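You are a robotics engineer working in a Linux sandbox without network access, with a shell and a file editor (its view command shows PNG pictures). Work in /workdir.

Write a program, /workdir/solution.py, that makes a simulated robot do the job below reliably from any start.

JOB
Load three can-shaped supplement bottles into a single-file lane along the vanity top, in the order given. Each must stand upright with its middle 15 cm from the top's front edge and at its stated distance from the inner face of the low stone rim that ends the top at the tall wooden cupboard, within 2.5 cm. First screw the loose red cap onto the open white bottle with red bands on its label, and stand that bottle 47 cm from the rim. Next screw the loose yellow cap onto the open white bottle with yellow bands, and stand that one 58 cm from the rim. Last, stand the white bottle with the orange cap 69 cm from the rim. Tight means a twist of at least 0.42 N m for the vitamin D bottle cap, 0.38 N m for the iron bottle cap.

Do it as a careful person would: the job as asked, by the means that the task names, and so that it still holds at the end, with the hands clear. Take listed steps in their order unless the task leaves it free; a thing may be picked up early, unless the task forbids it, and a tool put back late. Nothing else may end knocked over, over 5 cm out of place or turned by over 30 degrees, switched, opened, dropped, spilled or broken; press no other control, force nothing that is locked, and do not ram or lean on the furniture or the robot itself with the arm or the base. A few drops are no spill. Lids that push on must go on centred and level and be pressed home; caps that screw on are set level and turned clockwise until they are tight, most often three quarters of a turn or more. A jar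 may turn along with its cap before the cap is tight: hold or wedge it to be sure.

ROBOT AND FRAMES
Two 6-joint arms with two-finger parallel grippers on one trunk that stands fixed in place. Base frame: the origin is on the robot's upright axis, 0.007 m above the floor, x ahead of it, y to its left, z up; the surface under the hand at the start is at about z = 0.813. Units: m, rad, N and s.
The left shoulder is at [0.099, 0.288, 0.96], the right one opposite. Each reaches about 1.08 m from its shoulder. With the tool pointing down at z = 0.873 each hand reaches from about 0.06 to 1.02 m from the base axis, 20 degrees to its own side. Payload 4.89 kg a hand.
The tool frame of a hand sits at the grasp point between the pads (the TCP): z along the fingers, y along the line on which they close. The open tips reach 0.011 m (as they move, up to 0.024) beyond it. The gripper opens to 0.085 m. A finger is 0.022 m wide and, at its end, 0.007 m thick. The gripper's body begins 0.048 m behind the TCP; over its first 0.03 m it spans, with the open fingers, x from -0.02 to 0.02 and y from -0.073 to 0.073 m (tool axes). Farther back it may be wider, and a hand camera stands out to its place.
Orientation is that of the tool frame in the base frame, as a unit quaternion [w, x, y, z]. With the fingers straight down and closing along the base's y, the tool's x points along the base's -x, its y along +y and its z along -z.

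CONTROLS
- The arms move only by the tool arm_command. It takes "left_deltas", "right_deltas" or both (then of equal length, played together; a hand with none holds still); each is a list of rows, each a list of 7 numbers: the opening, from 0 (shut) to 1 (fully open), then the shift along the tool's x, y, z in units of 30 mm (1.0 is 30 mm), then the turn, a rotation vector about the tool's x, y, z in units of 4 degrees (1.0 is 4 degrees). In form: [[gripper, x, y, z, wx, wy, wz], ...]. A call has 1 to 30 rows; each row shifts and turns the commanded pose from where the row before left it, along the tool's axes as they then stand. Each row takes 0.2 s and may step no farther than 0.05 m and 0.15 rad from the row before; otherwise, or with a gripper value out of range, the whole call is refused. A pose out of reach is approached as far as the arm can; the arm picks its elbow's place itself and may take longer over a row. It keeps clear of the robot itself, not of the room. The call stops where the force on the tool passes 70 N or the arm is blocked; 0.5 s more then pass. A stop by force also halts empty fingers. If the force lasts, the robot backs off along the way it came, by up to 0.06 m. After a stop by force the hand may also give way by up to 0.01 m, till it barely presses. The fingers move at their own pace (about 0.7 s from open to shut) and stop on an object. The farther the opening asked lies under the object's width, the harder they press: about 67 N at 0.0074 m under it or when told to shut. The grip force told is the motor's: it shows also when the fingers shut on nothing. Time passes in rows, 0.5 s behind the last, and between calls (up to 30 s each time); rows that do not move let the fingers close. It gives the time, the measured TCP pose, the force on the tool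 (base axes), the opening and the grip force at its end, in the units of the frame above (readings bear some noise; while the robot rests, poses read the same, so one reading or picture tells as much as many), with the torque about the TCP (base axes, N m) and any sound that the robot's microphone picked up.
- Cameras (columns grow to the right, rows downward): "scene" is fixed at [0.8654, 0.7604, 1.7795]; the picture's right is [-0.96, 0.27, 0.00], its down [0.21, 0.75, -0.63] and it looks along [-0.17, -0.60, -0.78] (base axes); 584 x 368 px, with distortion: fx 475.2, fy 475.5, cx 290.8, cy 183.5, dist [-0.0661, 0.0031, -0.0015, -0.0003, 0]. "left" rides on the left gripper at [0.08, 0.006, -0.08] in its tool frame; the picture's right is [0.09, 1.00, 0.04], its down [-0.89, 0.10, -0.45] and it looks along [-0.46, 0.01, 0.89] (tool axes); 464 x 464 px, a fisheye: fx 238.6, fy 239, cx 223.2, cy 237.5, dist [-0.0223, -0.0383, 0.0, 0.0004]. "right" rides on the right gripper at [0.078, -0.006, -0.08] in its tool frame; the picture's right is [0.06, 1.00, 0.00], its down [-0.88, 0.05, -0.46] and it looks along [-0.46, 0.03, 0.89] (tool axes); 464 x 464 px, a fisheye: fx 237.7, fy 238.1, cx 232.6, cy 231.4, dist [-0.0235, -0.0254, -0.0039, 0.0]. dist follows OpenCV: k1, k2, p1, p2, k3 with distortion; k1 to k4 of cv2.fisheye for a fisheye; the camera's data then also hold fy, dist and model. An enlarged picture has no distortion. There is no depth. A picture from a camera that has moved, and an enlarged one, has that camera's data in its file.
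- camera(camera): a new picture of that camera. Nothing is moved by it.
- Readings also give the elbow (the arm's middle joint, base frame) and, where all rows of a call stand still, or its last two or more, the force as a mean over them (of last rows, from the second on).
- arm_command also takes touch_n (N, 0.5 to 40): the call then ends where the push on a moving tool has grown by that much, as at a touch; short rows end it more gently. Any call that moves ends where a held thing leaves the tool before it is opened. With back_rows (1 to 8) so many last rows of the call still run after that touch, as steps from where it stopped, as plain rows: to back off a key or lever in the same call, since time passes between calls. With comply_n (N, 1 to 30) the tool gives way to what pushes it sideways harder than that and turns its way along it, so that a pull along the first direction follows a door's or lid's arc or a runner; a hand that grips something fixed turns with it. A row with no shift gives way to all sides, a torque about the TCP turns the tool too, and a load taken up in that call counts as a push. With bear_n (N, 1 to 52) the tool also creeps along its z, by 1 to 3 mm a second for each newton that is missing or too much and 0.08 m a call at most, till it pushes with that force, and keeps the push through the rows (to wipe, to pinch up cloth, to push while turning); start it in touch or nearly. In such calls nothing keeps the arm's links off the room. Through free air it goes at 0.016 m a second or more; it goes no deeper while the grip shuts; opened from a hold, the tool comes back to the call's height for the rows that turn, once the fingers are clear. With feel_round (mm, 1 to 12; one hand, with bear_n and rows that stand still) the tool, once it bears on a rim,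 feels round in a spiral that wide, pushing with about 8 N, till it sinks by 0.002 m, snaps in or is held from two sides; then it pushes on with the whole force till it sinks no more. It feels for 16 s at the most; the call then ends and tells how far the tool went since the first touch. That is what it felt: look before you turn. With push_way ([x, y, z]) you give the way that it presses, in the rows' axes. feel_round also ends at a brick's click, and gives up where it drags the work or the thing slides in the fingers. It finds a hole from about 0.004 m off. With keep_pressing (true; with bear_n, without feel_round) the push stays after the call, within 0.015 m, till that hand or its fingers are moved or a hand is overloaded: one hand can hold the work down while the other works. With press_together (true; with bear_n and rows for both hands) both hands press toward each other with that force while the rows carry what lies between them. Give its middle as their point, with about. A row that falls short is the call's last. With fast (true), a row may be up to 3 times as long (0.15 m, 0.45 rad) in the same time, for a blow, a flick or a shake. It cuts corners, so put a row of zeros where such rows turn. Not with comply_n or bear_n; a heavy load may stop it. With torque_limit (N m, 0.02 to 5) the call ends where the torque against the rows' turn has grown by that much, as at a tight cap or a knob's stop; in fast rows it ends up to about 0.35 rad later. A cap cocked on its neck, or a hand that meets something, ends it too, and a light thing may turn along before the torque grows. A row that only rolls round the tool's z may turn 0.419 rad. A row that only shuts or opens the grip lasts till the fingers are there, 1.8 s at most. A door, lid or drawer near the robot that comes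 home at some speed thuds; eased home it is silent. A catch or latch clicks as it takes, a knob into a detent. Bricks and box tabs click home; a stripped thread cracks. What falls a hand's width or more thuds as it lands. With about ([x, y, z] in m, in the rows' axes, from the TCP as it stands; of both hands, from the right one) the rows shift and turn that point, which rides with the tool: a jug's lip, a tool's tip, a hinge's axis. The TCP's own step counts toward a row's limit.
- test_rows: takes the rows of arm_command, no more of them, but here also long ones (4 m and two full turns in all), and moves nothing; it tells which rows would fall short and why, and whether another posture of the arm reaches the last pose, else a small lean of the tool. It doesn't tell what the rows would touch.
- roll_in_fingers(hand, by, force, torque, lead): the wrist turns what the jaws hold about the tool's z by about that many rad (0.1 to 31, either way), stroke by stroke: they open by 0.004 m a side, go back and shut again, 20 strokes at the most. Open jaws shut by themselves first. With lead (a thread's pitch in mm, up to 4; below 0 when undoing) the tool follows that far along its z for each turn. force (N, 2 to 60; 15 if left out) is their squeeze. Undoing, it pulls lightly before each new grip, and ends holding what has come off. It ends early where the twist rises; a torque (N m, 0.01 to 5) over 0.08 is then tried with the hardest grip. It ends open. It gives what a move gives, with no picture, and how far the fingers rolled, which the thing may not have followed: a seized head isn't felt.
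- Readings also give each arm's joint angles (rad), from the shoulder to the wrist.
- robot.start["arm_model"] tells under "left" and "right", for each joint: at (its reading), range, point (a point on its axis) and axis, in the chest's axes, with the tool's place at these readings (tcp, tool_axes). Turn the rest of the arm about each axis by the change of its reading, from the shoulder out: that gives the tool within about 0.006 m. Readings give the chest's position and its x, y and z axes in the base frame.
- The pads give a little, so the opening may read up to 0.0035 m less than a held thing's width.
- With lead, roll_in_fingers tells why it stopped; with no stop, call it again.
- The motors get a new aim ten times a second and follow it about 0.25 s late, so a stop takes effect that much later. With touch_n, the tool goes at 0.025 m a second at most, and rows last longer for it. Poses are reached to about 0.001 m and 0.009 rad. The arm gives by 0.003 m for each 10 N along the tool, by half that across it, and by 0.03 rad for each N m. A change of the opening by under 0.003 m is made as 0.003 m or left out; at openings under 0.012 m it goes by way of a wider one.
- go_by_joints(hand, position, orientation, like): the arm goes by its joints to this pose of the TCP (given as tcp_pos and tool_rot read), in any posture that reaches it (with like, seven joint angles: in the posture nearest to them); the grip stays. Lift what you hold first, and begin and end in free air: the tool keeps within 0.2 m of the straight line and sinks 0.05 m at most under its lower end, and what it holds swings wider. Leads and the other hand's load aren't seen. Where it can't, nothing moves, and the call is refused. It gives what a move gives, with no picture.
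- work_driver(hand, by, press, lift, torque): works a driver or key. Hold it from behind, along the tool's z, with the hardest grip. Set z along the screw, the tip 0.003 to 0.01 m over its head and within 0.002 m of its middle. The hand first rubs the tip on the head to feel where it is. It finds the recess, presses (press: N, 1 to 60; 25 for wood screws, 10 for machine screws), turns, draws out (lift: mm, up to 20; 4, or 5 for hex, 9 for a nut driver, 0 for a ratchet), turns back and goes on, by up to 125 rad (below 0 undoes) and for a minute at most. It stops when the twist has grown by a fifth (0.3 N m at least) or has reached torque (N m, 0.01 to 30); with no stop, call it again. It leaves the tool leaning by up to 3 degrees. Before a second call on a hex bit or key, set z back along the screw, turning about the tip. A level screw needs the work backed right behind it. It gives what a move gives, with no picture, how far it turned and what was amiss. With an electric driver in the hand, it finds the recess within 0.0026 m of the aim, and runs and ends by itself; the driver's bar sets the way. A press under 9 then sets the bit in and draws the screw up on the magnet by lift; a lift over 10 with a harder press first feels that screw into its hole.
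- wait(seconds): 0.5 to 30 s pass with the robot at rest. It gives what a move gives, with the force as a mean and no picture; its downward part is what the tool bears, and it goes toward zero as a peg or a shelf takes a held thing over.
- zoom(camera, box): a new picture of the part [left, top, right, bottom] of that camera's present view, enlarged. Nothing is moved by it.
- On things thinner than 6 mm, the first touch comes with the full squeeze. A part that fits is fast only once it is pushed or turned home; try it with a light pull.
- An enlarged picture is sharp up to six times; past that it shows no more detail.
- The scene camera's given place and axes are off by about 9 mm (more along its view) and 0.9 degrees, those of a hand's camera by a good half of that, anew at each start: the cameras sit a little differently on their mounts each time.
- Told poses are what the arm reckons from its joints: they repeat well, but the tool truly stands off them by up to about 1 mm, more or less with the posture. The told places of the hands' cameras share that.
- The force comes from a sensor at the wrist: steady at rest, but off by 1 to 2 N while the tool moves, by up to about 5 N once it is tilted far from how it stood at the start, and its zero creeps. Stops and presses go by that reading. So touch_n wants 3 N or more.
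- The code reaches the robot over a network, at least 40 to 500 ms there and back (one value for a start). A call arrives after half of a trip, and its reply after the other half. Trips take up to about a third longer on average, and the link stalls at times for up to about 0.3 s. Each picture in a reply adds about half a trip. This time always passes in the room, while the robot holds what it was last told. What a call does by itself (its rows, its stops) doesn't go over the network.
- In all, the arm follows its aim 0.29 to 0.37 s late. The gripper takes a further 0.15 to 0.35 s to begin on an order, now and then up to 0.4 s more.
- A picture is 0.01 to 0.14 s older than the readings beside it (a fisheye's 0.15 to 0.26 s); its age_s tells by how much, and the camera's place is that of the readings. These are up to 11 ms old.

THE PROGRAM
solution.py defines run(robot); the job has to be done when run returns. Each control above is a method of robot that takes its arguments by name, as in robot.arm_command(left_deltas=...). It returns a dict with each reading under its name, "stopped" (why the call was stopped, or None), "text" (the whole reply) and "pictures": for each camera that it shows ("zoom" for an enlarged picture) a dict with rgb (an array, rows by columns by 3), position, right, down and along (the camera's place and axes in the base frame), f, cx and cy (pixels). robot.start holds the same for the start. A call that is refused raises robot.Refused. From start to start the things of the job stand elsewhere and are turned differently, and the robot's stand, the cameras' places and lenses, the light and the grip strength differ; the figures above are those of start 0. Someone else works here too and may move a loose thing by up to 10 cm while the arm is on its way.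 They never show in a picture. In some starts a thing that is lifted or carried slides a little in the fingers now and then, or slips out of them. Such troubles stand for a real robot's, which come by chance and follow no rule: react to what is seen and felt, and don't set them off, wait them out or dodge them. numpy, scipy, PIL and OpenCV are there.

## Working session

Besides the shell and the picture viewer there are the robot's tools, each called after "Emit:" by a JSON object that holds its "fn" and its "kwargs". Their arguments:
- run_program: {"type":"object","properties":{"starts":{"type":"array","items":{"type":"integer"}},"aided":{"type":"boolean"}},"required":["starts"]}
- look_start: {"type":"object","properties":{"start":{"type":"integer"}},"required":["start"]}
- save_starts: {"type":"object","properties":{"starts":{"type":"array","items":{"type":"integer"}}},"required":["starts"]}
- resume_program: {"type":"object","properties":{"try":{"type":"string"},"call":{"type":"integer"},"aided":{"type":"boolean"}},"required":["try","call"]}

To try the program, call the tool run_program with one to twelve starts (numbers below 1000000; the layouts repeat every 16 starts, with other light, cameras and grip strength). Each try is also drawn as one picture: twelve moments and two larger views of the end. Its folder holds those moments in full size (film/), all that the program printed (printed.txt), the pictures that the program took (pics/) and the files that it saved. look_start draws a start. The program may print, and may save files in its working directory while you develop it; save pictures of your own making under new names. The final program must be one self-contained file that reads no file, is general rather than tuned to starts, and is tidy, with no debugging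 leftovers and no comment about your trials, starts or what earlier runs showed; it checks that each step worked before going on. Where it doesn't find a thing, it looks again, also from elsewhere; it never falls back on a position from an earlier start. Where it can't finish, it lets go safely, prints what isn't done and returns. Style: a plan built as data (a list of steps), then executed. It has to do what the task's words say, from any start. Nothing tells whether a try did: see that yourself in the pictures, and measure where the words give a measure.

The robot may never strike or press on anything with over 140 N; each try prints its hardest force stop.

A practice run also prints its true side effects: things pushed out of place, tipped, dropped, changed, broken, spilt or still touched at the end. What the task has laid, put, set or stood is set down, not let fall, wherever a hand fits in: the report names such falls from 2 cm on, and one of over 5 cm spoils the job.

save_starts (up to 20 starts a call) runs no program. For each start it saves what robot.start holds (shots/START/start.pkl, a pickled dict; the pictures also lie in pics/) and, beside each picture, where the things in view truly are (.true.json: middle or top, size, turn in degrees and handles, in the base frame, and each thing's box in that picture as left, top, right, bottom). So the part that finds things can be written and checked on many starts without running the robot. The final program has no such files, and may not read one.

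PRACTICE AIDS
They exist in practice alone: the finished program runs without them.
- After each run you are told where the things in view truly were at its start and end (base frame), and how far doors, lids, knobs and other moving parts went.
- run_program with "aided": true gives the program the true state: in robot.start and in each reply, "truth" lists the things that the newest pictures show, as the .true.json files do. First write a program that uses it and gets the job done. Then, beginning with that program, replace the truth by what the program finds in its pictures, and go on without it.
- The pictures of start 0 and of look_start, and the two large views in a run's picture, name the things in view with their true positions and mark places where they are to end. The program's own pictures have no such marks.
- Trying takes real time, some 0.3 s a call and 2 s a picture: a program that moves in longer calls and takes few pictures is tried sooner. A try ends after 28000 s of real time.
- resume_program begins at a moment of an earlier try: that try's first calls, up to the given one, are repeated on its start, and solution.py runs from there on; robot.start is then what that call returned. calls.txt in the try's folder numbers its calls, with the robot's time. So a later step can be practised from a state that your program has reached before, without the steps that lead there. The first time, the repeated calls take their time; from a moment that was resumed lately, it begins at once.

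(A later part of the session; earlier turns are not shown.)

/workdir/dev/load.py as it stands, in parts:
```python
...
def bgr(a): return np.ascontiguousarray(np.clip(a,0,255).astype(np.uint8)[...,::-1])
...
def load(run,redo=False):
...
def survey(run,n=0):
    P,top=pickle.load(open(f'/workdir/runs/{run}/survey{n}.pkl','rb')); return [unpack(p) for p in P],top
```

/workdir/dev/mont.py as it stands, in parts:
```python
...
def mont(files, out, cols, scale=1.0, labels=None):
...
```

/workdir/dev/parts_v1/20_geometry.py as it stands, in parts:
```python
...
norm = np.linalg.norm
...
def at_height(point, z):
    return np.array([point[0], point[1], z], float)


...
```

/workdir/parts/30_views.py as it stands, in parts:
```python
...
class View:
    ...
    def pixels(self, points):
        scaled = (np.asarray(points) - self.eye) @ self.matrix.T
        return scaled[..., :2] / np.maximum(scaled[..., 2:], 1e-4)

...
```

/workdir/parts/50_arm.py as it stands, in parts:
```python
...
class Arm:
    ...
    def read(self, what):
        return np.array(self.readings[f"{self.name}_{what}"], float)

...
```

```bash
cd /workdir && cat parts/70_work* parts/80_plan*
```

```text
# ---------------------------------------------------------------- the work

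PARKING = {"left": (0.38, 0.55, 1.15), "right": (0.38, -0.40, 1.15)}
SURVEY_HEIGHT = 1.1
# Where each hand stops to look at the top: x, y, and yaw and lean in degrees.
SURVEY = {
    "left": ((0.54, 0.13, 0, 10), (0.54, 0.28, 0, 0), (0.54, 0.43, 0, 5), (0.54, 0.58, -20, 0),
             (0.70, 0.50, 10, 0), (0.70, 0.35, 20, 5), (0.70, 0.20, 0, 0), (0.70, 0.06, -15, 15),
             (0.62, 0.40, -75, 15), (0.68, 0.55, -120, 0), (0.70, 0.42, -150, 10),
             (0.70, 0.26, -150, 0), (0.70, 0.10, -140, 0), (0.76, 0.0, -170, -25),
             (0.76, 0.16, -160, -25), (0.88, 0.30, -150, -22), (0.88, 0.16, -150, -25),
             (0.86, 0.04, -170, -25)),
    "right": ((0.54, -0.26, 0, 0), (0.54, -0.14, 0, 10), (0.54, -0.02, 10, 0),
              (0.70, -0.02, 10, 10), (0.70, -0.14, 0, 0), (0.72, -0.26, 10, 15),
              (0.62, -0.28, -85, 20), (0.70, -0.05, -80, 20), (0.58, -0.28, 80, -15),
              (0.72, -0.26, 90, -25), (0.70, -0.04, 145, 0), (0.70, -0.20, 155, 5),
              (0.78, -0.26, 155, -25), (0.78, -0.10, 170, -25), (0.85, -0.03, 175, -28),
              (0.88, -0.14, 165, -26), (0.88, -0.25, 150, -22)),
}
RIM_LOOKOUTS = ((0.80, -0.26, 1.16), (0.80, -0.16, 1.08), (0.74, -0.22, 1.12))
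RIM_WINDOW = (-0.65, -1.25, 0.65, 0.0)
FIRM = 0.006
LANE_TOLERANCE = 0.012


class Worker:
    """The robot with what it has seen and done."""

    def __init__(self, robot):
        readings = dict(robot.start)
        self.arms = [Arm(robot, name, readings) for name in ("left", "right")]
        self.room = None
        self.first_room = None
        self.frame = None
        self.heights = {}
        self.tight = set()

    def other(self, arm):
        return self.arms[arm is self.arms[0]]

    def choose(self, ways, purpose):
        ways = self.room.ranked(ways)
        if not ways:
            raise Setback(f"there is no room to {purpose}")
        return ways[0][1:]

    # ------------------------------------------------------------ looking

    def look_over(self, arm, offset):
        """Views of one arm's half of the top."""
        for other in self.arms:
            self.park(other)
        views = []
        for x, y, yaw, lean in SURVEY[arm.name]:
            arm.glide(offset + [x, y, SURVEY_HEIGHT], downward(rad(yaw), rad(lean)))
            views.append(arm.look())
        return views

    def find_frame(self, views, offset):
        """The top's front corner at the rim, and the way inward from the front edge."""
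        arm, rim_views = self.arms[1], []
        top = calibrate(views, [each.mount for each in self.arms])
        edge, inward = find_front_edge(views, TOP_GRID, top)
        for lookout in RIM_LOOKOUTS:
            arm.glide(offset + lookout, pointing(rad(-80), rad(40)))
            rim_views.append(arm.look(RIM_WINDOW))
        return find_rim(rim_views, edge, inward), inward

    def name_of(self, thing, top):
        """Yellow and orange caps look alike in some light; their bottles' heights tell them apart."""
        height, colour = thing.top[2] - top, thing.colour
        if colour == "warm":
            colour = "orange"
            if {"orange bottle", "yellow bottle"} <= self.heights.keys():
                colour = min(("orange", "yellow"), key=lambda c: abs(self.heights[f"{c} bottle"] - height))
        name = f"{colour} {'cap' if thing.kind == 'cap' else 'bottle'}"
        self.heights.setdefault(name, height)
        return name

    def survey(self, attempt):
        """Look the whole top over, from slightly different places at each attempt."""
        offset = 0.015 * (heading(2.4 * attempt) - heading(0.0))
        views = [view for arm in self.arms for view in self.look_over(arm, offset)]
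        self.frame = self.frame or self.find_frame(views, offset)
        top, things = self.frame[0][2], {}
        for thing in find_things(views, TOP_GRID, top):
            things.setdefault(self.name_of(thing, top), thing)
        self.room = Room(*self.frame, things, relief(views, TOP_GRID, top), attempt)
        self.first_room = self.first_room or self.room
        for name, height in self.heights.items():
            if name.endswith("bottle") and name not in things:
                lying = find_lying_bottle(views, self.room.new_places(self.first_room), top, height)
                if lying:
                    self.room = replace(self.room, things={**self.room.things, name: lying})
        self.park(self.arms[1])

    def sight(self, name, *views, free=SLIDING):
        """Make sure that a thing is still about where it was; note where exactly."""
        thing = self.room.thing(name)
        if thing.kind == "lying":
            fitted = find_lying_bottle(views, [thing.top[:2]], self.room.top, self.heights[name])
        else:
            fitted, _, share = fit_outline(views, thing, free, 0.014)
            fitted = fitted if share > 0.62 else None
        if fitted is None or apart(fitted.top, thing.top) > 0.009:
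            raise Setback(f"the {name} is not where it was")
        self.room.things[name] = fitted
        return fitted

    def view_of(self, arm, name):
        """A close view of a thing, less what the other arm may hide of it."""
        thing = self.room.thing(name)
        view = arm.look_at(thing.top, thing.footprint + 0.02)
        view.mask_balls(self.other(arm).balls, norm(thing.top - view.eye) - 0.01)
        return view

    # ------------------------------------------------------------ coming and going

    def park(self, arm):
        arm.swing(np.array(PARKING[arm.name]), downward())
        if arm.width < WIDE_OPEN:
            arm.jaws(WIDE_OPEN)

    def come_near(self, grasp):
        """Bring a hand to where it stops short of a thing to look."""
        arm, (high, near, _) = grasp.arm, grasp.way_in(self.room.top)
        arm.swing(*high, grasp.flipped)
        arm.jaws(grasp.width)
        arm.grasp = grasp
        arm.glide(*near, speed=0.1)

    def take(self, grasp, name):
        """Close a hand on a thing; give the grasp as made."""
        arm = grasp.arm
        self.come_near(grasp)
        grasp = grasp.moved(self.sight(name, self.view_of(arm, name)).top)
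        arm.ease(*grasp.pose)
        thing = self.sight(name, self.view_of(arm, name))
        if apart(thing.top, grasp.place) > 0.004:
            grasp = grasp.moved(thing.top)
            arm.ease(*grasp.pose)
        self.grip(arm, 2 * thing.girth)
        return grasp

    @staticmethod
    def grip(arm, width):
        """Shut the jaws firmly on something about that wide."""
        arm.jaws(width + 0.005)
        arm.jaws(width - FIRM)
        if arm.opening - arm.width < FIRM - 0.003:
            arm.jaws(arm.opening - FIRM)
        if abs(arm.opening - width) > 0.006 or not arm.holds:
            raise Setback(f"the {arm.name} hand did not get its grip")

    def withdraw(self, arm):
        """Open a hand and take it away the way it came."""
        grasp, arm.load = arm.grasp, None
        if arm.holds:
            arm.jaws(arm.opening + 0.006)
        arm.jaws(grasp.width)
        (high, _), (near, _), _ = grasp.way_in(self.room.top)
        if arm.position[2] < near[2]:
            back = arm.axes @ grasp.axes.T @ grasp.back if grasp.back[:2].any() else UP
            arm.glide(arm.position + back * (near[2] - arm.position[2]) / back[2], speed=0.08)
        arm.glide(at_height(arm.position, high[2]))
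        arm.grasp = None

    @staticmethod
    def check_load(arm):
        if not arm.holds:
            raise Setback(f"the {arm.load} slipped out of the fingers")

    def bear(self, arm, name, way):
        """Move the thing in a hand along a way."""
        arm.load, arm.way = name, way
        stopped = arm.follow(way, speed=0.08)
        self.check_load(arm)
        if stopped or norm(arm.position - way[-1][0]) > 0.01:
            raise Setback(f"the {name} was held up: {stopped or 'the hand fell short'}")

    @staticmethod
    def set_down(arm, grasp):
        """Lower a load till the top bears it, and loosen the grip."""
        arm.touch(grasp.position - 0.008 * UP, grasp.axes)
        arm.grasp, arm.load = grasp, None
        arm.jaws(arm.opening + 0.006)

    def put_back(self, arm):
        """Take a load back along its way and set it down; if that has failed, where it is."""
        way, arm.way = arm.way, []
        if way:
            detours = [norm(arm.position - start) + norm(arm.position - end) - norm(end - start)
                       for (start, _), (end, _) in zip(way, way[1:])]
            risen = at_height(arm.position, way[0][0][2]), arm.axes
            if arm.follow([risen] + way[np.argmin(detours)::-1], speed=0.08):
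                raise Setback(f"the {arm.load} could not be taken back")
        self.set_down(arm, arm.grasp.moved(arm.position - arm.grasp.offset))

    def carry(self, name, goal):
        """Move a thing to a place on the top, by way of another if no hand reaches both."""
        plan = self.room.plan_carry(self.arms, name, goal)
        if plan is None:
            self.shift([name], lambda room: room.plan_carry(self.arms, name, goal)
                       and self.room.plan_carry(self.arms, name, room.things[name].top))
            plan = self.room.plan_carry(self.arms, name, goal)
        if plan is None:
            raise Setback(f"there is no clear way to carry the {name}")
        planned, way, leave = plan
        arm, before = planned.arm, self.room.thing(name).top
        self.park(self.other(arm))
        self.take(planned, name)
        self.bear(arm, name, [(at_height(arm.position, way[0][0][2]), planned.axes)] + way[1:])
        self.set_down(arm, leave)
        self.withdraw(arm)
        self.room.things[name].top = at_height(goal, before[2])
        self.sight(name, self.view_of(arm, name))

    def shift(self, names, suits):
        """Move one of the things named, as little as will do, so that the room suits."""
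        found = self.room.least_shift(names, suits)
        if found is None:
            raise Setback(f"there is no room to work on the {names[0]}")
        self.carry(*found)

    def set_upright(self, name):
        """Roll a fallen bottle or cap upright between the finger tips, by quarter turns."""
        def suits(room):
            return any(room.rightings(self.arms, name))

        if not suits(self.room):
            self.shift([name], suits)
        turns = self.choose(self.room.rightings(self.arms, name), f"right the {name}")
        first, arm = turns[0][0], turns[0][0].arm
        self.park(self.other(arm))
        self.come_near(first)
        thing = self.sight(name, self.view_of(arm, name))
        for turn in turns:
            take, leave = (end.moved(thing.top) for end in turn)
            arm.glide(take.position + 0.002 * UP, take.axes, speed=0.025, touch_n=14)
            arm.ease(*take.pose)
            arm.grasp = take
            self.grip(arm, 2 * thing.girth)
            self.bear(arm, name, [(end.position + 0.025 * UP, end.axes) for end in (take, leave)])
            self.set_down(arm, leave)
        self.withdraw(arm)

    def fallen(self):
        return [name for name, thing in self.room.things.items() if thing.kind in ("lying", "upturned")]

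    def let_go(self):
        """Put loads back where they were taken and bring both hands clear, the upper one first."""
        for arm in sorted(self.arms, key=lambda each: (not each.load, -each.position[2])):
            if arm.load and arm.holds:
                self.put_back(arm)
            if arm.grasp:
                self.withdraw(arm)

    # ------------------------------------------------------------ capping

    def find_mouth(self, turn, name):
        """Measure a held bottle's top from both ends of the turning hand's stroke."""
        arm, views = turn.arm, []
        self.come_near(turn)
        for angle in (-2 * HALF_STROKE, 0):
            arm.glide(turn.position + 0.035 * UP, turn.turned(angle).axes, speed=0.1)
            views.append(self.view_of(arm, name))
        return self.sight(name, *views, free=SIZED).top

    def cap_in_hand(self, arm, name, offset):
        """Where the held cap's top lies in tool axes, given where it should."""
        self.room.thing(name).top = arm.position + arm.axes @ offset
        return arm.axes.T @ (self.sight(name, self.view_of(arm, name)).top - arm.position)

    def set_cap_on(self, hold, turn, take, name):
        """Fetch the cap and lower it, centred and level, till it sinks over the neck."""
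        arm = turn.arm
        arm.glide(*turn.way_in(self.room.top)[0])
        take = self.take(take, name)
        cap = self.room.thing(name)
        offset = self.cap_in_hand(arm, name, arm.axes.T @ (cap.top - arm.position))
        self.bear(arm, name, cap_way(hold, turn, take))
        on_neck = turn.place + cap.skirt * UP - turn.axes @ offset
        arm.ease(on_neck + 0.007 * UP, turn.axes)
        if norm(self.cap_in_hand(arm, name, offset) - offset) > 0.0018:
            raise Setback(f"the {name} slid in the fingers")
        if not arm.touch(on_neck - cap.skirt * UP, turn.axes, speed=0.005):
            raise Setback(f"the {name} did not meet the neck")
        for search in ({}, {"feel_round": 3}, {"feel_round": 6}):
            self.check_load(arm)
            arm.play([arm.row()] * 5, bear_n=8, **search)
            if on_neck[2] - arm.position[2] > 0.003:
                break
        else:
            raise Setback(f"the {name} did not go over the neck")
        arm.grasp, arm.load = turn, None
        return self.room.things.pop(name)

    def wind_back(self, turn, height, width):
        """Let the cap go, turn back to the start of a stroke and grip it anew."""
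        arm = turn.arm
        arm.jaws(width + 0.01)
        arm.glide(at_height(turn.position, height + 0.003), turn.axes)
        arm.ease(at_height(turn.position, height), turn.axes)
        self.grip(arm, width)

    def run_down(self, turn):
        """Turn the cap clockwise, stroke by stroke, till it resists."""
        arm, width = turn.arm, turn.arm.opening
        for _ in range(12):
            rows = [arm.row(turn=(0, 0, 2 * HALF_STROKE / 18))] * 18
            resists = arm.play(rows, bear_n=6, torque_limit=0.2)
            self.wind_back(turn, arm.position[2], width)
            if resists:
                return
        raise Setback("the cap turns without getting tight")

    def tighten(self, holder, turn, twist):
        """Turn on by small steps with the hardest grips; give the twist that the cap has borne."""
        arm, height, width, held = turn.arm, turn.arm.position[2], turn.arm.opening, holder.width
        holder.jaws(0)
        arm.rest()
        zero, borne, now = arm.read("torque")[2], 0.0, 0.0
        arm.jaws(0)
        for _ in range(25):
            step = rad(np.clip(3.3 * (twist - now), 0.4, 2))
            arm.play([arm.row(turn=(0, 0, step))] + [arm.row()] * 3)
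            now = arm.read("torque")[2] - zero
            borne = max(borne, now)
            if borne >= twist:
                break
        self.wind_back(turn, height, width)
        holder.jaws(held)
        return borne

    # ------------------------------------------------------------ the steps

    def screw_on(self, colour, twist):
        """Screw the cap of that colour onto its bottle, tighter than twist."""
        name = f"{colour} bottle"
        bottle = self.room.thing(name)
        cap_name = f"{colour} cap" if bottle.kind == "open" else None
        if not any(self.room.cappings(self.arms, name)):
            self.shift([name], lambda room: any(room.cappings(self.arms, name, None, 0.012)))
        if cap_name and not any(self.room.cappings(self.arms, name, cap_name)):
            self.shift([name, cap_name], lambda room: any(room.cappings(self.arms, name, cap_name, 0.012)))
        ways = self.room.cappings(self.arms, name, cap_name)
        hold, turn, take = self.choose(ways, f"cap the {name}")
        self.park(turn.arm)
        self.take(hold, name)
        mouth = self.find_mouth(turn, name)
        turn = replace(turn, place=mouth)
        if cap_name:
            cap = self.set_cap_on(hold, turn, take, cap_name)
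        else:
            cap = bottle
            turn.arm.ease(*turn.pose)
            self.grip(turn.arm, 2 * cap.radius)
        for _ in range(3):
            self.run_down(turn)
            if self.tighten(hold.arm, turn, twist + 0.2) > twist + 0.08:
                break
        else:
            raise Setback(f"the {colour} cap does not get tight")
        self.room.things[name] = replace(cap, kind="closed", top=at_height(mouth, self.room.top + self.heights[name] + 0.003))
        self.check_seat(hold.arm, turn, name)
        self.tight.add(name)
        self.let_go()

    def check_seat(self, holder, turn, name):
        """See with both cameras that a cap sits level and well down its neck."""
        arm, bottle = turn.arm, self.room.thing(name)
        arm.jaws(turn.width)
        arm.glide(arm.position + 0.04 * UP, turn.turned(-HALF_STROKE).axes, speed=0.08)
        bottle, tilt, share = fit_outline([self.view_of(each, name) for each in (arm, holder)], bottle, LOOSE)
        proud = bottle.top[2] - self.room.top - self.heights[name]
        if share < 0.5 or proud > 0.45 * bottle.skirt or tilt[2, 2] < np.cos(rad(5)):
            raise Setback(f"the cap of the {name} does not sit home")
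        self.room.things[name] = bottle

    def is_tight(self, colour, twist):
        bottle = self.room.things.get(f"{colour} bottle")
        return f"{colour} bottle" in self.tight and (bottle is None or bottle.kind == "closed")

    def stand(self, colour, from_rim, from_edge):
        """Stand the bottle with that cap in the lane."""
        name, goal = f"{colour} bottle", self.room.lane_place(from_rim, from_edge)
        self.room.thing(name)
        for other in set(self.room.things) - {name}:
            if apart(self.room.things[other].top, goal) < 0.075:
                self.shift([other], lambda room: apart(room.things[other].top, goal) > 0.1)
        self.carry(name, goal)

    def stands(self, colour, from_rim, from_edge):
        bottle = self.room.things.get(f"{colour} bottle")
        return (bottle is not None and bottle.kind == "closed"
                and apart(bottle.top, self.room.lane_place(from_rim, from_edge)) < LANE_TOLERANCE)

    def inspect(self):
        """Look at each bottle once more from above, and take the hands away."""
        left, right = self.arms
        self.park(left)
        for name, thing in list(self.room.things.items()):
            lookout = at_height(thing.top + 0.04 * self.room.inward, self.room.top + SAFE_HEIGHT)
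            right.swing(lookout, downward())
            self.sight(name, self.view_of(right, name))
        self.park(right)


# ---------------------------------------------------------------- the plan

@dataclass
class Step:
    """What to do, the work that does it, the check that it holds, and their arguments."""
    what: str
    work: callable
    check: callable
    given: dict


PLAN = [
    Step("screw the red cap onto the bottle with red bands",
         Worker.screw_on, Worker.is_tight, dict(colour="red", twist=0.38)),
    Step("stand that bottle 47 cm from the rim",
         Worker.stand, Worker.stands, dict(colour="red", from_rim=0.47, from_edge=0.15)),
    Step("screw the yellow cap onto the bottle with yellow bands",
         Worker.screw_on, Worker.is_tight, dict(colour="yellow", twist=0.42)),
    Step("stand that bottle 58 cm from the rim",
         Worker.stand, Worker.stands, dict(colour="yellow", from_rim=0.58, from_edge=0.15)),
    Step("stand the bottle with the orange cap 69 cm from the rim",
         Worker.stand, Worker.stands, dict(colour="orange", from_rim=0.69, from_edge=0.15)),
]
ATTEMPTS = 12


def undone_steps(worker):
    return [step for step in PLAN if not (worker.room and step.check(worker, **step.given))]


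def work_through(worker, attempt):
    """Look, then do and check each step that does not hold yet; tell whether all of them hold."""
    worker.let_go()
    worker.survey(attempt)
    if worker.fallen():
        worker.set_upright(worker.fallen()[0])
        return False
    for step in PLAN:
        if not step.check(worker, **step.given):
            step.work(worker, **step.given)
            if not step.check(worker, **step.given):
                raise Setback(f"it did not work to {step.what}")
            print(f"Done: {step.what}.")
    worker.inspect()
    return not undone_steps(worker)


def run(robot):
    """Work through the plan; after a setback, let go and begin again with a fresh look."""
    worker, troubles = Worker(robot), (Setback, robot.Refused)
    for attempt in range(ATTEMPTS):
        try:
            if work_through(worker, attempt):
                print("All three bottles stand capped in the lane.")
                return
        except troubles as trouble:
            print(f"Setback: {trouble}.")
    try:
        worker.let_go()
    except troubles as trouble:
        print(f"The hands are not clear: {trouble}.")
    for what in [step.what for step in undone_steps(worker)] or ["the last look at the lane"]:
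        print(f"Not done: {what}.")
```

```bash
cd /workdir && cat dev/debug.py; echo ------; cat dev/faults.py; echo -----; cat /tmp/f.py; echo ----; cat dev/load.py; echo ----; cat dev/summ.py; echo ----; cat dev/sub.py; echo; echo ----; cat dev/mont.py; echo ---; cat dev/plan.py
```

```text
# ======== development hooks ========
import pickle, os, traceback
_L=open('log.txt','w'); _n=[0]; _R={}
def log(*a):
    print('%6.1f'%_R.get('t',0),*[np.round(x,4) if isinstance(x,(np.ndarray,float,np.floating)) else x for x in a],file=_L,flush=True)
np.set_printoptions(suppress=True,linewidth=220)
_fit=fit_outline
def fit_outline(views,thing,free,*a,**k):
    r=_fit(views,thing,free,*a,**k)
    log('fit',_n[0] if len(views)<4 else '',thing.kind,thing.colour,len(views),len(free),'top',r[0].top,'d_mm',np.round((r[0].top-thing.top)*1000,1),'r',r[0].radius,'tilt',round(float(np.degrees(np.arccos(min(1,r[1][2,2])))),1),'share',round(r[2],2))
    if len(views)<4:
        for v in views:
            im=np.ascontiguousarray(v.rgb[...,::-1].astype(np.uint8)); im[v.clear==0]//=2
            for p in v.pixels(r[0].top+outline(v,r[0],r[1])[0]): cv2.circle(im,(int(round(np.clip(p[0],-9,999))),int(round(np.clip(p[1],-9,999)))),1,(0,255,0),-1)
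            cv2.imwrite('f%03d.jpg'%_n[0],im); _n[0]+=1
        pickle.dump(([_pack(v) for v in views],thing.__dict__,free),open('f%03d.pkl'%(_n[0]-len(views)),'wb'))
    return r
def _pack(v): return dict(rgb=v.rgb.astype(np.uint8),told_eye=v.told_eye,told_axes=v.told_axes,lens=v.lens,hand=v.hand,mount=(v.mount.shift,v.mount.turn))
_ft=find_things; _s=[0]
def find_things(views,grid,top,*a):
    pickle.dump(([_pack(v) for v in views],top),open('survey%d.pkl'%_s[0],'wb')); _s[0]+=1
    return _ft(views,grid,top,*a)
_pi=Room.__post_init__
def _post(self):
    pickle.dump((self.corner,self.inward,{k:t.__dict__ for k,t in self.things.items()},self.clutter.astype(np.float32)),open('room%d.pkl'%(_s[0]-1),'wb')); _pi(self)
    log('ROOM',self.corner,np.degrees(bearing(self.inward)),{k:(t.kind,np.round(t.top,3).tolist()) for k,t in self.things.items()},'goals',*[np.round(self.lane_place(d,.15)[:2],3) for d in(.47,.58,.69)])
Room.__post_init__=_post
class _Spy:
    def __init__(s,r): s.r=r; s.start=r.start; s.Refused=r.Refused; s.n=0
    def __getattr__(s,k):
        def f(**kw):
            s.n+=1
            try: rep=getattr(s.r,k)(**kw)
            except s.Refused as e: log('REFUSED',k,e); raise
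            _R['t']=rep.get('time_s',_R.get('t',0))
            st=[x.name for x in traceback.extract_stack() if x.name not in('f','play','follow','run','_run_code','_run_module_as_main','<module>','_run')][-3:]
            if k in('arm_command','go_by_joints') and ('look_over' not in st or rep['stopped']):
                h=kw.get('hand') or ('left' if 'left_deltas' in kw else 'right'); o={a:b for a,b in kw.items() if a not in('left_deltas','right_deltas','hand','position','orientation','like')}
                snd=[l for l in rep['text'].split('\n') if 'sound' in l.lower() or 'heard' in l.lower() or 'felt' in l.lower()]
                log('#%d'%s.n,'/'.join(st),h[0],np.array(rep[h+'_tcp_pos']),'o',rep[h+'_opening'],'g',rep[h+'_grasp_force'],'F',rep[h+'_ft_force'],'Tz',rep[h+'_torque'][2],o or '',('STOP '+rep['stopped'].split('): ')[-1]) if rep['stopped'] else '',*snd)
            return rep
        return f
_si=Setback.__init__
def _init(self,*a): _si(self,*a); log('SETBACK',*a)
Setback.__init__=_init
_ch=Worker.cap_in_hand
_run=run
ATTEMPTS=6
def run(robot):
    try: _run(_Spy(robot))
    finally: robot.camera(camera='scene')
------

_S=int(os.getcwd().split('start')[-1]) if 'start' in os.getcwd() else -1
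F=set(FAULTS.get(_S,'').split())
def once(k):
    if k in F: F.remove(k); log('FAULT',k); print('fault',k); return True
_bear=Worker.bear
def bear(self,arm,name,way):
    for part in(3,5,8):
        if len(way)>2 and once('drop%d_'%part+name.replace(' ','_')):
            p=arm.play
            def play(rows,**o):
                del arm.play; k=max(2,(len(rows)-5)*part//10); w=arm.width
                rows=rows[:k]+[[min(1,r[0]+.2)]+r[1:] for r in rows[k:k+4]]; p(rows); arm.jaws(w); return 'left the tool'
            arm.play=play
    return _bear(self,arm,name,way)
Worker.bear=bear
_take=Worker.take
def take(self,grasp,name):
    if once('moved_'+name.replace(' ','_')):
        self.room.things[name].top=self.room.things[name].top+[0,.025,0]; grasp=grasp.moved(self.room.things[name].top)
    return _take(self,grasp,name)
Worker.take=take
_cih=Worker.cap_in_hand
def cih(self,arm,name,offset):
    r=_cih(self,arm,name,offset)
    if arm.load:
        if once('slide'): return r+.003
    return r
Worker.cap_in_hand=cih
_sco=Worker.set_cap_on
def sco(self,hold,turn,take,name):
    for a in(8,15):
        if once('tilt%d'%a):
            turn=replace(turn,axes=turn.axes@spin([0,rad(a),0])); c=self.cap_in_hand; self.cap_in_hand=lambda arm,n,o:o; arm=turn.arm
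            try: return _sco(self,hold,turn,take,name)
            except Setback: arm.grasp,arm.load=turn,None; return self.room.things.pop(name)
            finally: del self.cap_in_hand
    return _sco(self,hold,turn,take,name)
Worker.set_cap_on=sco
def lay(w,name):
    b=w.room.things[name]; best=[]
    for az in YAWS[::2]:
        w.room.things[name]=Thing('lying',b.colour,at_height(b.top,w.room.top+.05),b.radius,b.skirt,az)
        best+=[(x[0]+.004*np.random.rand(),x[1],w.room.things[name]) for x in w.room.rightings(w.arms,name)]
    _,turn,t=max(best,key=lambda x:x[0]); w.room.things[name]=t; print('laid',t.top,np.degrees(t.azimuth))
    w.choose=lambda *a:[turn[::-1]]; w.sight=lambda *a:t; w.set_upright(name); del w.choose,w.sight
_sv=Worker.survey
def sv(self,n):
    _sv(self,n)
    if once('flip'):
        self.room.things['red cap'].kind='upturned'
Worker.survey=sv
_carry=Worker.carry
def carry(self,name,goal):
    _carry(self,name,goal)
    if self.room.things[name].kind=='closed' and once('lay_'+name.replace(' ','_')): lay(self,name); raise Setback('laid')
Worker.carry=carry
-----
FAULTS={19:'drop3_red_cap moved_yellow_bottle',20:'drop8_red_cap drop5_orange_bottle',22:'flip',24:'slide lay_red_bottle',28:'tilt8 tilt15',18:'drop5_red_cap moved_yellow_cap drop5_yellow_bottle'}
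----
import glob,pickle,time,sys
sys.path.insert(0,'/workdir/dev')
from mont import mont
exec(''.join(open(f).read() for f in sorted(glob.glob('/workdir/parts/*.py'))))
def old(run):
    M={'left':Mount(),'right':Mount()}; V=[]
    for f in sorted(glob.glob(f'/workdir/runs/{run}/p0*.pkl')):
        v=View(pickle.load(open(f,'rb')),M['left' if 'left' in f else 'right']); v.clear[415:]=0; V.append(v)
    return V,M,pickle.load(open(f'/workdir/runs/{run}/truth.pkl','rb'))
def bgr(a): return np.ascontiguousarray(np.clip(a,0,255).astype(np.uint8)[...,::-1])
np.set_printoptions(suppress=True,linewidth=200)
import os
def load(run,redo=False):
    out,T=pickle.load(open(f'/workdir/runs/{run}/survey.pkl','rb')); M={'left':Mount(),'right':Mount()}; V=[]
    for h,p,c in out: v=View(p,M[h]); v.clear=c; V.append(v)
    st=pickle.load(open('/workdir/shots/%s/start.pkl'%run.split('start')[1],'rb'))
    class R: start=st
    A={h:Arm(R,h,dict(st)) for h in M}
    for v,(h,_,_) in zip(V,out):
        ax=v.told_axes@A[h].lens_axes.T; v.hand=(v.told_eye-ax@A[h].lens_place,ax,.085)
    f=f'/workdir/runs/{run}/cal.pkl'
    if redo or not os.path.exists(f):
        z=calibrate(V[:35],list(M.values())); pickle.dump((z,[(m.shift,m.turn) for m in M.values()]),open(f,'wb'))
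    z,ms=pickle.load(open(f,'rb'))
    for m,(a,b) in zip(M.values(),ms): m.shift,m.turn=a,b
    for v in V: v.mask_fingers(.003)
    return V,z,T
def roompic(room):
    im=cv2.applyColorMap(np.clip(room.clutter/.16*255,0,255).astype(np.uint8),cv2.COLORMAP_TURBO); im[room.clutter==0]=200
    im[(TOP_GRID.xy-room.corner[:2])@room.inward[:2]<0]=120
    for n,t in room.things.items():
        i,j=TOP_GRID.index(t.top); cv2.circle(im,(int(j),int(i)),int(t.girth/.0025),{'r':(0,0,220),'y':(0,220,220),'o':(0,140,255)}[n[0]],-1 if t.kind!='open' else 2)
    for d in(.47,.58,.69):
        i,j=TOP_GRID.index(room.lane_place(d,.15)); cv2.drawMarker(im,(int(j),int(i)),(0,0,0),0,7)
    return im
def unpack(p):
    pic=dict(rgb=p['rgb'],position=p['told_eye'],right=p['told_axes'][:,0],down=p['told_axes'][:,1],along=p['told_axes'][:,2],f=p['lens'][0,0],fy=p['lens'][1,1],cx=p['lens'][0,2],cy=p['lens'][1,2])
    v=View(pic,Mount(*p['mount']),p['hand']); v.mask_fingers(.003); return v
def survey(run,n=0):
    P,top=pickle.load(open(f'/workdir/runs/{run}/survey{n}.pkl','rb')); return [unpack(p) for p in P],top
----
import sys,re,glob
for d in sorted(glob.glob(f'/workdir/runs/{sys.argv[1]}*')):
    L=open(d+'/log.txt').read().split('\n'); print(d.split('/')[-1])
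    sh=sorted((float(l.split('share ')[1]),l.split()[2]) for l in L if re.search(r'fit \d',l)); print('  shares',sh[:4])
    o=[]
    for l in L:
        if 'set_cap_on/touch' in l or re.search(r'(set_cap_on|seat) [lr]',l): o.append(('F' if 'feel_round' in l else 'b' if 'bear_n' in l else '\n  T')+re.search(r' ([\d.]+) *\] o',l)[1])
        if re.search(r'run_down [lr]',l): o.append('s' if 'STOP' not in l else 'S')
        if re.search(r'tighten [lr]',l): o.append(re.search(r'Tz (\S+)',l)[1]+'/'+re.search(r' g (\d+)',l)[1])
        if re.search(r'closed \w+ 2 5',l): o.append('seat'+l[l.index('d_mm')+4:])
        if 'SETBACK' in l or 'REFUSED' in l or 'ound' in l.replace('feel_round','').replace('found',''): o.append('\n  !!'+l[:200])
    print(' '.join(o)[1:])
----
def sub(f,*pairs):
    s=open(f).read()
    for a,b in zip(pairs[::2],pairs[1::2]):
        assert a in s,(f,a); s=s.replace(a,b)
    open(f,'w').write(s)
def cut(f,a,b,new):
    s=open(f).read(); i=s.index(a); j=s.index(b,i) if b else len(s)
    open(f,'w').write(s[:i]+new+s[j:])

----
import sys, cv2, numpy as np
def mont(files, out, cols, scale=1.0, labels=None):
    ims=[cv2.imread(f) if isinstance(f,str) else f for f in files]
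    ims=[cv2.resize(i,None,fx=scale,fy=scale,interpolation=cv2.INTER_CUBIC) if scale!=1 else i.copy() for i in ims]
    h=max(i.shape[0] for i in ims); w=max(i.shape[1] for i in ims)
    rows=(len(ims)+cols-1)//cols
    M=np.zeros((rows*h,cols*w,3),np.uint8)
    for k,i in enumerate(ims):
        if labels: cv2.putText(i,str(labels[k]),(4,16),0,0.5,(0,255,0),1)
        M[k//cols*h:k//cols*h+i.shape[0],k%cols*w:k%cols*w+i.shape[1]]=i
    cv2.imwrite(out,M)
if __name__=='__main__':
    mont(sys.argv[4:],sys.argv[1],int(sys.argv[2]),float(sys.argv[3]),[f[-28:] for f in sys.argv[4:]])
---
exec(open('/workdir/dev/load.py').read())
st=pickle.load(open('/workdir/shots/0/start.pkl','rb'))
class R: start=st
def d(g):
    if g is None: return None
    z=g.axes[:,2]; y=g.axes[:,1]
    return f"{g.arm.name[0]} yaw{np.degrees(wrap(bearing(y)-np.pi/2)):.0f} lean{np.degrees(np.arccos(min(1,-z[2]))):.0f} f{int(g.flipped)} st{g.strain:.1f}"
arms=Worker(R).arms
def getroom(f):
    c,i,th,cl=pickle.load(open(f,'rb')) if isinstance(f,str) else f
    return Room(c,i,{k:Thing(**t) for k,t in th.items()},cl.copy())
def dry(room,verbose=True):
    out=[]
    def carry(b,goal):
        t=time.time(); p=room.plan_carry(arms,b,goal)
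        out.append(('  carry',b,p and (d(p[0]),d(p[2]),'lift %.3f'%(p[1][0][0][2]-p[0].position[2]),'gaps %.3f %.3f'%(room.entry_gap(p[0],b),room.entry_gap(p[2],b))),'%.1fs'%(time.time()-t)))
        room.things[b].top=at_height(goal,room.things[b].top[2])
    for col,dist in(('red',.47),('yellow',.58),('orange',.69)):
        b=col+' bottle'; c=col+' cap'
        if c in room.things:
            t=time.time()
            for nm,cn in(([b],None),([b,c],c)):
                if not any(room.cappings(arms,b,cn)):
                    sp=room.least_shift(nm,lambda r:any(r.cappings(arms,b,cn,.012))); out.append(('  SHIFT',sp and (sp[0],np.round(room.things[sp[0]].top[:2],2),np.round(sp[1][:2],2))))
                    if sp: carry(*sp)
            p=max(room.cappings(arms,b,c),key=lambda w:w[0],default=None)
            out.append(('  cap',col,p and ([d(g) for g in p[1:]],'gaps %.3f %.3f'%(room.entry_gap(p[1],b),room.entry_gap(p[3],c))),'%.1fs'%(time.time()-t)))
            cap=room.things.pop(c); room.things[b]=replace(cap,kind='closed',top=room.things[b].top+.003*UP)
        carry(b,room.lane_place(dist,.15))
    if verbose:
        for o in out: print(*o)
    return out
```

```bash
cd /workdir && for s in 18 19 22; do echo == $s; ls runs/015_start$s | tr '\n' ' '; echo; cat runs/015_start$s/printed.txt; done
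```

```text
== 18
calls.txt f000.jpg f000.pkl f001.jpg f001.pkl f002.jpg f002.pkl f003.jpg f004.jpg f004.pkl f005.jpg f005.pkl f006.jpg f006.pkl film film.png log.txt pics printed.txt room0.pkl room1.pkl room2.pkl room3.pkl room4.pkl room5.pkl solution.py survey0.pkl survey1.pkl survey2.pkl survey3.pkl survey4.pkl survey5.pkl 
fault drop5_red_cap
Setback: the red cap slipped out of the fingers.
Setback: the red cap was not found.
Setback: the red cap was not found.
Setback: the red cap was not found.
Setback: the red cap was not found.
Setback: the red cap was not found.
Not done: screw the red cap onto the bottle with red bands.
Not done: stand that bottle 47 cm from the rim.
Not done: screw the yellow cap onto the bottle with yellow bands.
Not done: stand that bottle 58 cm from the rim.
Not done: stand the bottle with the orange cap 69 cm from the rim.
== 19
calls.txt f000.jpg f000.pkl f001.jpg f001.pkl f002.jpg f002.pkl f003.jpg f004.jpg f004.pkl f005.jpg f005.pkl f006.jpg f006.pkl film film.png log.txt pics printed.txt room0.pkl room1.pkl room2.pkl room3.pkl room4.pkl room5.pkl solution.py survey0.pkl survey1.pkl survey2.pkl survey3.pkl survey4.pkl survey5.pkl 
fault drop3_red_cap
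Setback: the red cap slipped out of the fingers.
Setback: the red cap was not found.
Setback: the red cap was not found.
Setback: the red cap was not found.
Setback: the red cap was not found.
Setback: the red cap was not found.
Not done: screw the red cap onto the bottle with red bands.
Not done: stand that bottle 47 cm from the rim.
Not done: screw the yellow cap onto the bottle with yellow bands.
Not done: stand that bottle 58 cm from the rim.
Not done: stand the bottle with the orange cap 69 cm from the rim.
== 22
calls.txt f000.jpg f000.pkl film film.png log.txt pics printed.txt room0.pkl room1.pkl room2.pkl room3.pkl room4.pkl room5.pkl solution.py survey0.pkl survey1.pkl survey2.pkl survey3.pkl survey4.pkl survey5.pkl 
fault flip
Setback: the red cap was not found.
Setback: the red cap was not found.
Setback: the red cap was not found.
Setback: the red cap was not found.
Setback: the red cap was not found.
Not done: screw the red cap onto the bottle with red bands.
Not done: stand that bottle 47 cm from the rim.
Not done: screw the yellow cap onto the bottle with yellow bands.
Not done: stand that bottle 58 cm from the rim.
Not done: stand the bottle with the orange cap 69 cm from the rim.
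```

```bash
cd /workdir && for s in 18 19 22; do echo == $s; grep -n "ROOM\|FAULT\|SETBACK" runs/015_start$s/log.txt | cut -c1-420 | head -4; grep -n -B3 -A8 "FAULT" runs/015_start$s/log.txt | cut -c1-220 | head -30; done; ls runs/015_start18/film
```

```text
== 18
11: 162.6 ROOM [ 0.4414 -0.7607  0.8164] -6.0508 {'yellow bottle': ('open', [0.62, 0.143, 0.905]), 'red bottle': ('open', [0.585, 0.007, 0.897]), 'orange bottle': ('closed', [0.966, -0.211, 0.893]), 'yellow cap': ('cap', [0.753, 0.12, 0.83]), 'red cap': ('cap', [0.75, 0.017, 0.83])} goals [ 0.64  -0.309] [ 0.652 -0.2  ] [ 0.663 -0.09 ]
39: 251.7 FAULT drop5_red_cap
42: 261.1 SETBACK the red cap slipped out of the fingers
54: 413.8 ROOM [ 0.4414 -0.7607  0.8164] -6.0508 {'yellow bottle': ('open', [0.62, 0.143, 0.905]), 'red bottle': ('open', [0.585, 0.007, 0.897]), 'orange bottle': ('closed', [0.966, -0.211, 0.893]), 'yellow cap': ('cap', [0.753, 0.12, 0.83])} goals [ 0.64  -0.309] [ 0.652 -0.2  ] [ 0.663 -0.09 ]
36- 249.2 #112 take/grip/jaws l [0.7516 0.0153 0.8406] o 0.0483 g 0.1 F [0.5, 0.0, 0.3] Tz 0.0  
37- 251.7 #113 take/grip/jaws l [0.7516 0.0152 0.8407] o 0.0441 g 23.9 F [0.4, 0.1, 0.4] Tz 0.0  
38- 251.7 fit 6 cap red 1 2 top [0.7515 0.0155 0.8299] d_mm [ 0. -0.  0.] r 0.0216 tilt 0.0 share 1.0
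39: 251.7 FAULT drop5_red_cap
40- 257.7 #115 set_cap_on/bear/bear l [0.5869 0.0081 0.9413] o 0.054 g 0.1 F [0.1, -0.1, 0.1] Tz 0.01  
41- 259.8 #116 bear/bear/jaws l [0.5869 0.0081 0.9412] o 0.0372 g 0.1 F [0.2, -0.2, -0.1] Tz 0.02  
42- 261.1 SETBACK the red cap slipped out of the fingers
43- 263.2 #118 let_go/withdraw/jaws l [0.5869 0.0081 0.9412] o 0.0612 g 0.0 F [0.3, 0.0, 0.3] Tz 0.01  
44- 265.7 #119 let_go/withdraw/glide l [0.5875 0.0084 1.0263] o 0.0612 g 0.0 F [-0.1, -0.4, 0.0] Tz -0.01  
45- 267.6 #120 let_go/withdraw/jaws r [0.5854 0.0012 0.8566] o 0.0536 g 0.0 F [-0.1, -1.2, 1.6] Tz 0.08  
46- 269.6 #121 let_go/withdraw/jaws r [0.5854 0.0012 0.8566] o 0.0745 g 0.0 F [-0.4, -1.1, 1.3] Tz 0.04  
47- 273.1 #122 let_go/withdraw/glide r [ 0.5529 -0.0542  0.9562] o 0.0745 g 0.0 F [-0.6, -1.5, 0.9] Tz 0.04  
== 19
11: 150.0 ROOM [ 0.5328 -0.6189  0.8131] 4.6878 {'yellow bottle': ('open', [0.563, 0.352, 0.901]), 'red bottle': ('open', [0.586, 0.219, 0.893]), 'orange bottle': ('closed', [0.949, 0.019, 0.891]), 'yellow cap': ('cap', [0.686, 0.319, 0.825]), 'red cap': ('cap', [0.698, 0.191, 0.825])} goals [ 0.644 -0.138] [ 0.635 -0.029] [0.626 0.081]
39: 232.8 FAULT drop3_red_cap
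42: 241.4 SETBACK the red cap slipped out of the fingers
56: 380.2 ROOM [ 0.5328 -0.6189  0.8131] 4.6878 {'yellow bottle': ('open', [0.563, 0.352, 0.901]), 'red bottle': ('open', [0.586, 0.219, 0.893]), 'orange bottle': ('closed', [0.949, 0.019, 0.891]), 'yellow cap': ('cap', [0.686, 0.319, 0.825])} goals [ 0.644 -0.138] [ 0.635 -0.029] [0.626 0.081]
36- 231.0 #112 take/grip/jaws l [0.6986 0.1908 0.8372] o 0.0484 g 0.0 F [0.7, -1.2, 0.8] Tz 0.01  
37- 232.8 #113 take/grip/jaws l [0.6986 0.1908 0.8373] o 0.0436 g 43.4 F [0.6, -1.3, 1.4] Tz 0.01  
38- 232.8 fit 6 cap red 1 2 top [0.6982 0.1904 0.8253] d_mm [-0.2 -0.9  0. ] r 0.0218 tilt 0.0 share 1.0
39: 232.8 FAULT drop3_red_cap
40- 238.2 #115 set_cap_on/bear/bear l [0.5868 0.2222 0.9401] o 0.0543 g 0.0 F [0.0, -0.3, 0.6] Tz 0.01  
41- 240.2 #116 bear/bear/jaws l [0.5867 0.2222 0.9401] o 0.0372 g 0.0 F [0.0, -0.5, 0.9] Tz 0.02  
42- 241.4 SETBACK the red cap slipped out of the fingers
43- 243.2 #118 let_go/withdraw/jaws l [0.5867 0.2222 0.9401] o 0.0612 g 0.1 F [0.0, -0.5, 0.9] Tz 0.02  
44- 245.6 #119 let_go/withdraw/glide l [0.5869 0.2222 1.023 ] o 0.0616 g 0.0 F [0.3, -0.8, -0.3] Tz 0.0  
45- 247.4 #120 let_go/withdraw/jaws r [0.5847 0.2149 0.8536] o 0.052 g 0.1 F [-1.4, -1.1, 2.4] Tz -0.28  
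46- 249.2 #121 let_go/withdraw/jaws r [0.5847 0.2149 0.8536] o 0.0747 g 0.0 F [-1.5, -1.0, 2.3] Tz -0.31  
47- 252.6 #122 let_go/withdraw/glide r [0.5688 0.1533 0.9528] o 0.0747 g 0.0 F [-1.9, -0.7, 2.1] Tz -0.36  
== 22
10: 149.4 ROOM [ 0.5247 -0.7388  0.8211] -1.2603 {'yellow bottle': ('open', [0.721, 0.28, 0.909]), 'red bottle': ('open', [0.671, 0.133, 0.901]), 'orange bottle': ('closed', [0.997, -0.141, 0.899]), 'yellow cap': ('cap', [0.753, 0.169, 0.833]), 'red cap': ('cap', [0.753, 0.051, 0.834])} goals [ 0.685 -0.272] [ 0.687 -0.162] [ 0.69  -0.052]
12: 169.9 FAULT flip
41: 354.1 ROOM [ 0.5247 -0.7388  0.8211] -1.2603 {'yellow bottle': ('open', [0.721, 0.279, 0.909]), 'red bottle': ('open', [0.671, 0.133, 0.901]), 'orange bottle': ('closed', [0.997, -0.141, 0.899]), 'yellow cap': ('cap', [0.754, 0.169, 0.834])} goals [ 0.685 -0.272] [ 0.687 -0.162] [ 0.69  -0.052]
43: 374.8 SETBACK the red cap was not found
9- 149.4 fit  cap yellow 35 4 top [1.091  0.1798 0.8485] d_mm [-1.5  2.3  9.4] r 0.0222 tilt 0.0 share 0.59
10- 149.4 ROOM [ 0.5247 -0.7388  0.8211] -1.2603 {'yellow bottle': ('open', [0.721, 0.28, 0.909]), 'red bottle': ('open', [0.671, 0.133, 0.901]), 'orange bottle': ('closed', [0.997, -0.141, 0.899]), 'yellow cap': ('cap',
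11- 168.8 #83 survey/park/swing r [ 0.3802 -0.3999  1.15  ] o 0.0851 g 0.1 F [0.0, -0.2, 0.4] Tz 0.0  
12: 169.9 FAULT flip
13- 174.1 #85 set_upright/come_near/swing l [0.7575 0.0592 1.0311] o 0.0851 g 0.1 F [-0.8, 0.5, 0.4] Tz 0.15  
14- 177.7 #87 set_upright/come_near/jaws l [0.7569 0.0577 1.0311] o 0.0733 g 0.0 F [-0.6, 0.9, 0.1] Tz 0.14  
15- 180.7 #88 set_upright/come_near/glide l [0.7574 0.0584 0.9263] o 0.0733 g 0.1 F [-1.1, 0.4, 0.6] Tz 0.15  
16- 180.7 fit 0 upturned red 1 2 top [0.7528 0.0509 0.8338] d_mm [ 0. -0.  0.] r 0.0216 tilt 0.0 share 1.0
17- 185.9 #90 work_through/set_upright/glide l [0.7574 0.0583 0.85  ] o 0.0733 g 0.0 F [-0.7, 0.5, 0.7] Tz 0.11 {'touch_n': 14} 
18- 187.9 #91 set_upright/ease/glide l [0.7567 0.0577 0.8456] o 0.0733 g 0.1 F [-0.7, 0.4, 0.7] Tz 0.11 {'touch_n': 6} 
19- 189.9 #92 set_upright/ease/glide l [0.7572 0.059  0.8466] o 0.0733 g 0.2 F [-0.5, -0.2, 0.5] Tz 0.06 {'touch_n': 6} 
20- 191.6 #93 set_upright/grip/jaws l [0.7572 0.059  0.8467] o 0.0485 g 0.1 F [-0.4, -0.1, 0.7] Tz 0.06  
00_0s.png
01_37s.png
02_64s.png
03_106s.png
04_195s.png
05_247s.png
06_345s.png
07_432s.png
08_608s.png
09_847s.png
10_942s.png
11_1015s.png
```

```bash
cd /workdir && cat > dev/crop.py <<'EOF'
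exec(open('/workdir/dev/load.py').read())
def crops(run,n,pt,half=.1,k=4,size=260):
    V,top=survey(run,n); P=at_height(pt,top+.02); out=[]
    for v in V:
        p=v.pixels(P); h,w=v.clear.shape
        r=v.lens[0,0]*half/norm(P-v.eye)
        if r*.6<p[0]<w-r*.6 and r*.6<p[1]<h-r*.6 and v.clear[int(p[1]),int(p[0])]:
            out.append((norm(P-v.eye),cv2.resize(cv2.getRectSubPix(bgr(v.rgb),(int(2*r),int(2*r)),(float(p[0]),float(p[1]))),(size,size),interpolation=cv2.INTER_CUBIC)))
    out.sort(key=lambda a:a[0]); return [o[1] for o in out[:k]]
EOF
cat > /tmp/a.py <<'EOF'
exec(open('/workdir/dev/crop.py').read())
ims=crops('015_start18',1,(.64,.01),.15)+crops('015_start19',1,(.62,.21),.15)+crops('015_start22',1,(.753,.05),.08)
mont(ims,'/workdir/view/a.jpg',4)
EOF
python /tmp/a.py; sed -n 20,41p runs/015_start22/log.txt | cut -c1-200
```

```text
 191.6 #93 set_upright/grip/jaws l [0.7572 0.059  0.8467] o 0.0485 g 0.1 F [-0.4, -0.1, 0.7] Tz 0.06  
 193.6 #94 set_upright/grip/jaws l [0.7572 0.059  0.8467] o 0.0437 g 56.1 F [-0.7, 0.3, 0.9] Tz 0.12  
 198.4 #95 set_upright/bear/bear l [0.7434 0.0345 0.876 ] o 0.0437 g 56.2 F [0.7, 0.7, 0.1] Tz -0.02  
 202.1 #96 set_upright/set_down/touch l [0.7435 0.0345 0.8523] o 0.0437 g 56.5 F [0.4, 0.7, 1.4] Tz -0.07 {'touch_n': 4} STOP the force on the tool changed by as much as was asked; the commanded pose 
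 205.0 #98 set_upright/set_down/jaws l [0.7435 0.0345 0.8524] o 0.0503 g 0.1 F [0.4, 0.5, 0.6] Tz -0.05  
 209.4 #99 work_through/set_upright/glide l [0.7623 0.0669 0.8535] o 0.0503 g 0.0 F [-0.3, 0.5, 0.3] Tz 0.09 {'touch_n': 14} 
 211.4 #100 set_upright/ease/glide l [0.7632 0.0676 0.8515] o 0.0503 g 0.0 F [-0.6, -0.1, 0.7] Tz 0.06 {'touch_n': 6} 
 212.7 #101 set_upright/grip/jaws l [0.7632 0.0676 0.8515] o 0.0474 g 0.0 F [-0.8, 0.4, 0.5] Tz 0.1  
 214.7 #102 set_upright/grip/jaws l [0.7632 0.0676 0.8515] o 0.0433 g 53.1 F [-0.5, 0.1, 0.6] Tz 0.07  
 219.5 #103 set_upright/bear/bear l [0.7479 0.0436 0.8714] o 0.0433 g 54.2 F [0.9, 0.4, 0.4] Tz -0.02  
 223.2 #104 set_upright/set_down/touch l [0.7483 0.0435 0.8464] o 0.0433 g 54.0 F [0.0, 0.5, 1.3] Tz -0.04 {'touch_n': 4} STOP the force on the tool changed by as much as was asked; the commanded pose
 226.1 #106 set_upright/set_down/jaws l [0.7482 0.0435 0.8465] o 0.0496 g 0.1 F [0.2, 0.7, 0.0] Tz -0.08  
 228.1 #107 set_upright/withdraw/jaws l [0.7482 0.0435 0.8465] o 0.074 g 0.1 F [0.6, 0.4, 0.4] Tz -0.03  
 231.1 #108 set_upright/withdraw/glide l [0.7478 0.0439 0.9261] o 0.0736 g 0.0 F [0.0, 0.5, -0.2] Tz -0.08  
 233.5 #109 set_upright/withdraw/glide l [0.7479 0.044  1.0315] o 0.0736 g 0.0 F [0.0, 0.7, -0.1] Tz -0.11  
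 354.1 fit  open yellow 35 4 top [0.7213 0.2795 0.9089] d_mm [-1.2 -0.5  0.8] r 0.0186 tilt 0.0 share 0.99
 354.1 fit  open red 35 4 top [0.6709 0.1329 0.9012] d_mm [ 0.9  0.4 -0.9] r 0.0164 tilt 0.0 share 0.98
 354.1 fit  closed warm 35 4 top [ 0.9972 -0.1409  0.8993] d_mm [-0.3 -0.9  6.2] r 0.0217 tilt 0.0 share 0.96
 354.1 fit  cap yellow 35 4 top [0.7535 0.1694 0.8336] d_mm [ 1.  -0.6  3.5] r 0.0238 tilt 0.0 share 0.96
 354.1 fit  cap red 35 4 top [0.7525 0.0524 0.8324] d_mm [ 2.5 -0.1  2.3] r 0.0213 tilt 0.0 share 0.99
 354.1 fit  cap yellow 35 4 top [1.0926 0.1806 0.8473] d_mm [0.1 3.1 8.2] r 0.0226 tilt 0.0 share 0.57
 354.1 ROOM [ 0.5247 -0.7388  0.8211] -1.2603 {'yellow bottle': ('open', [0.721, 0.279, 0.909]), 'red bottle': ('open', [0.671, 0.133, 0.901]), 'orange bottle': ('closed', [0.997, -0.141, 0.899]), 'ye
```

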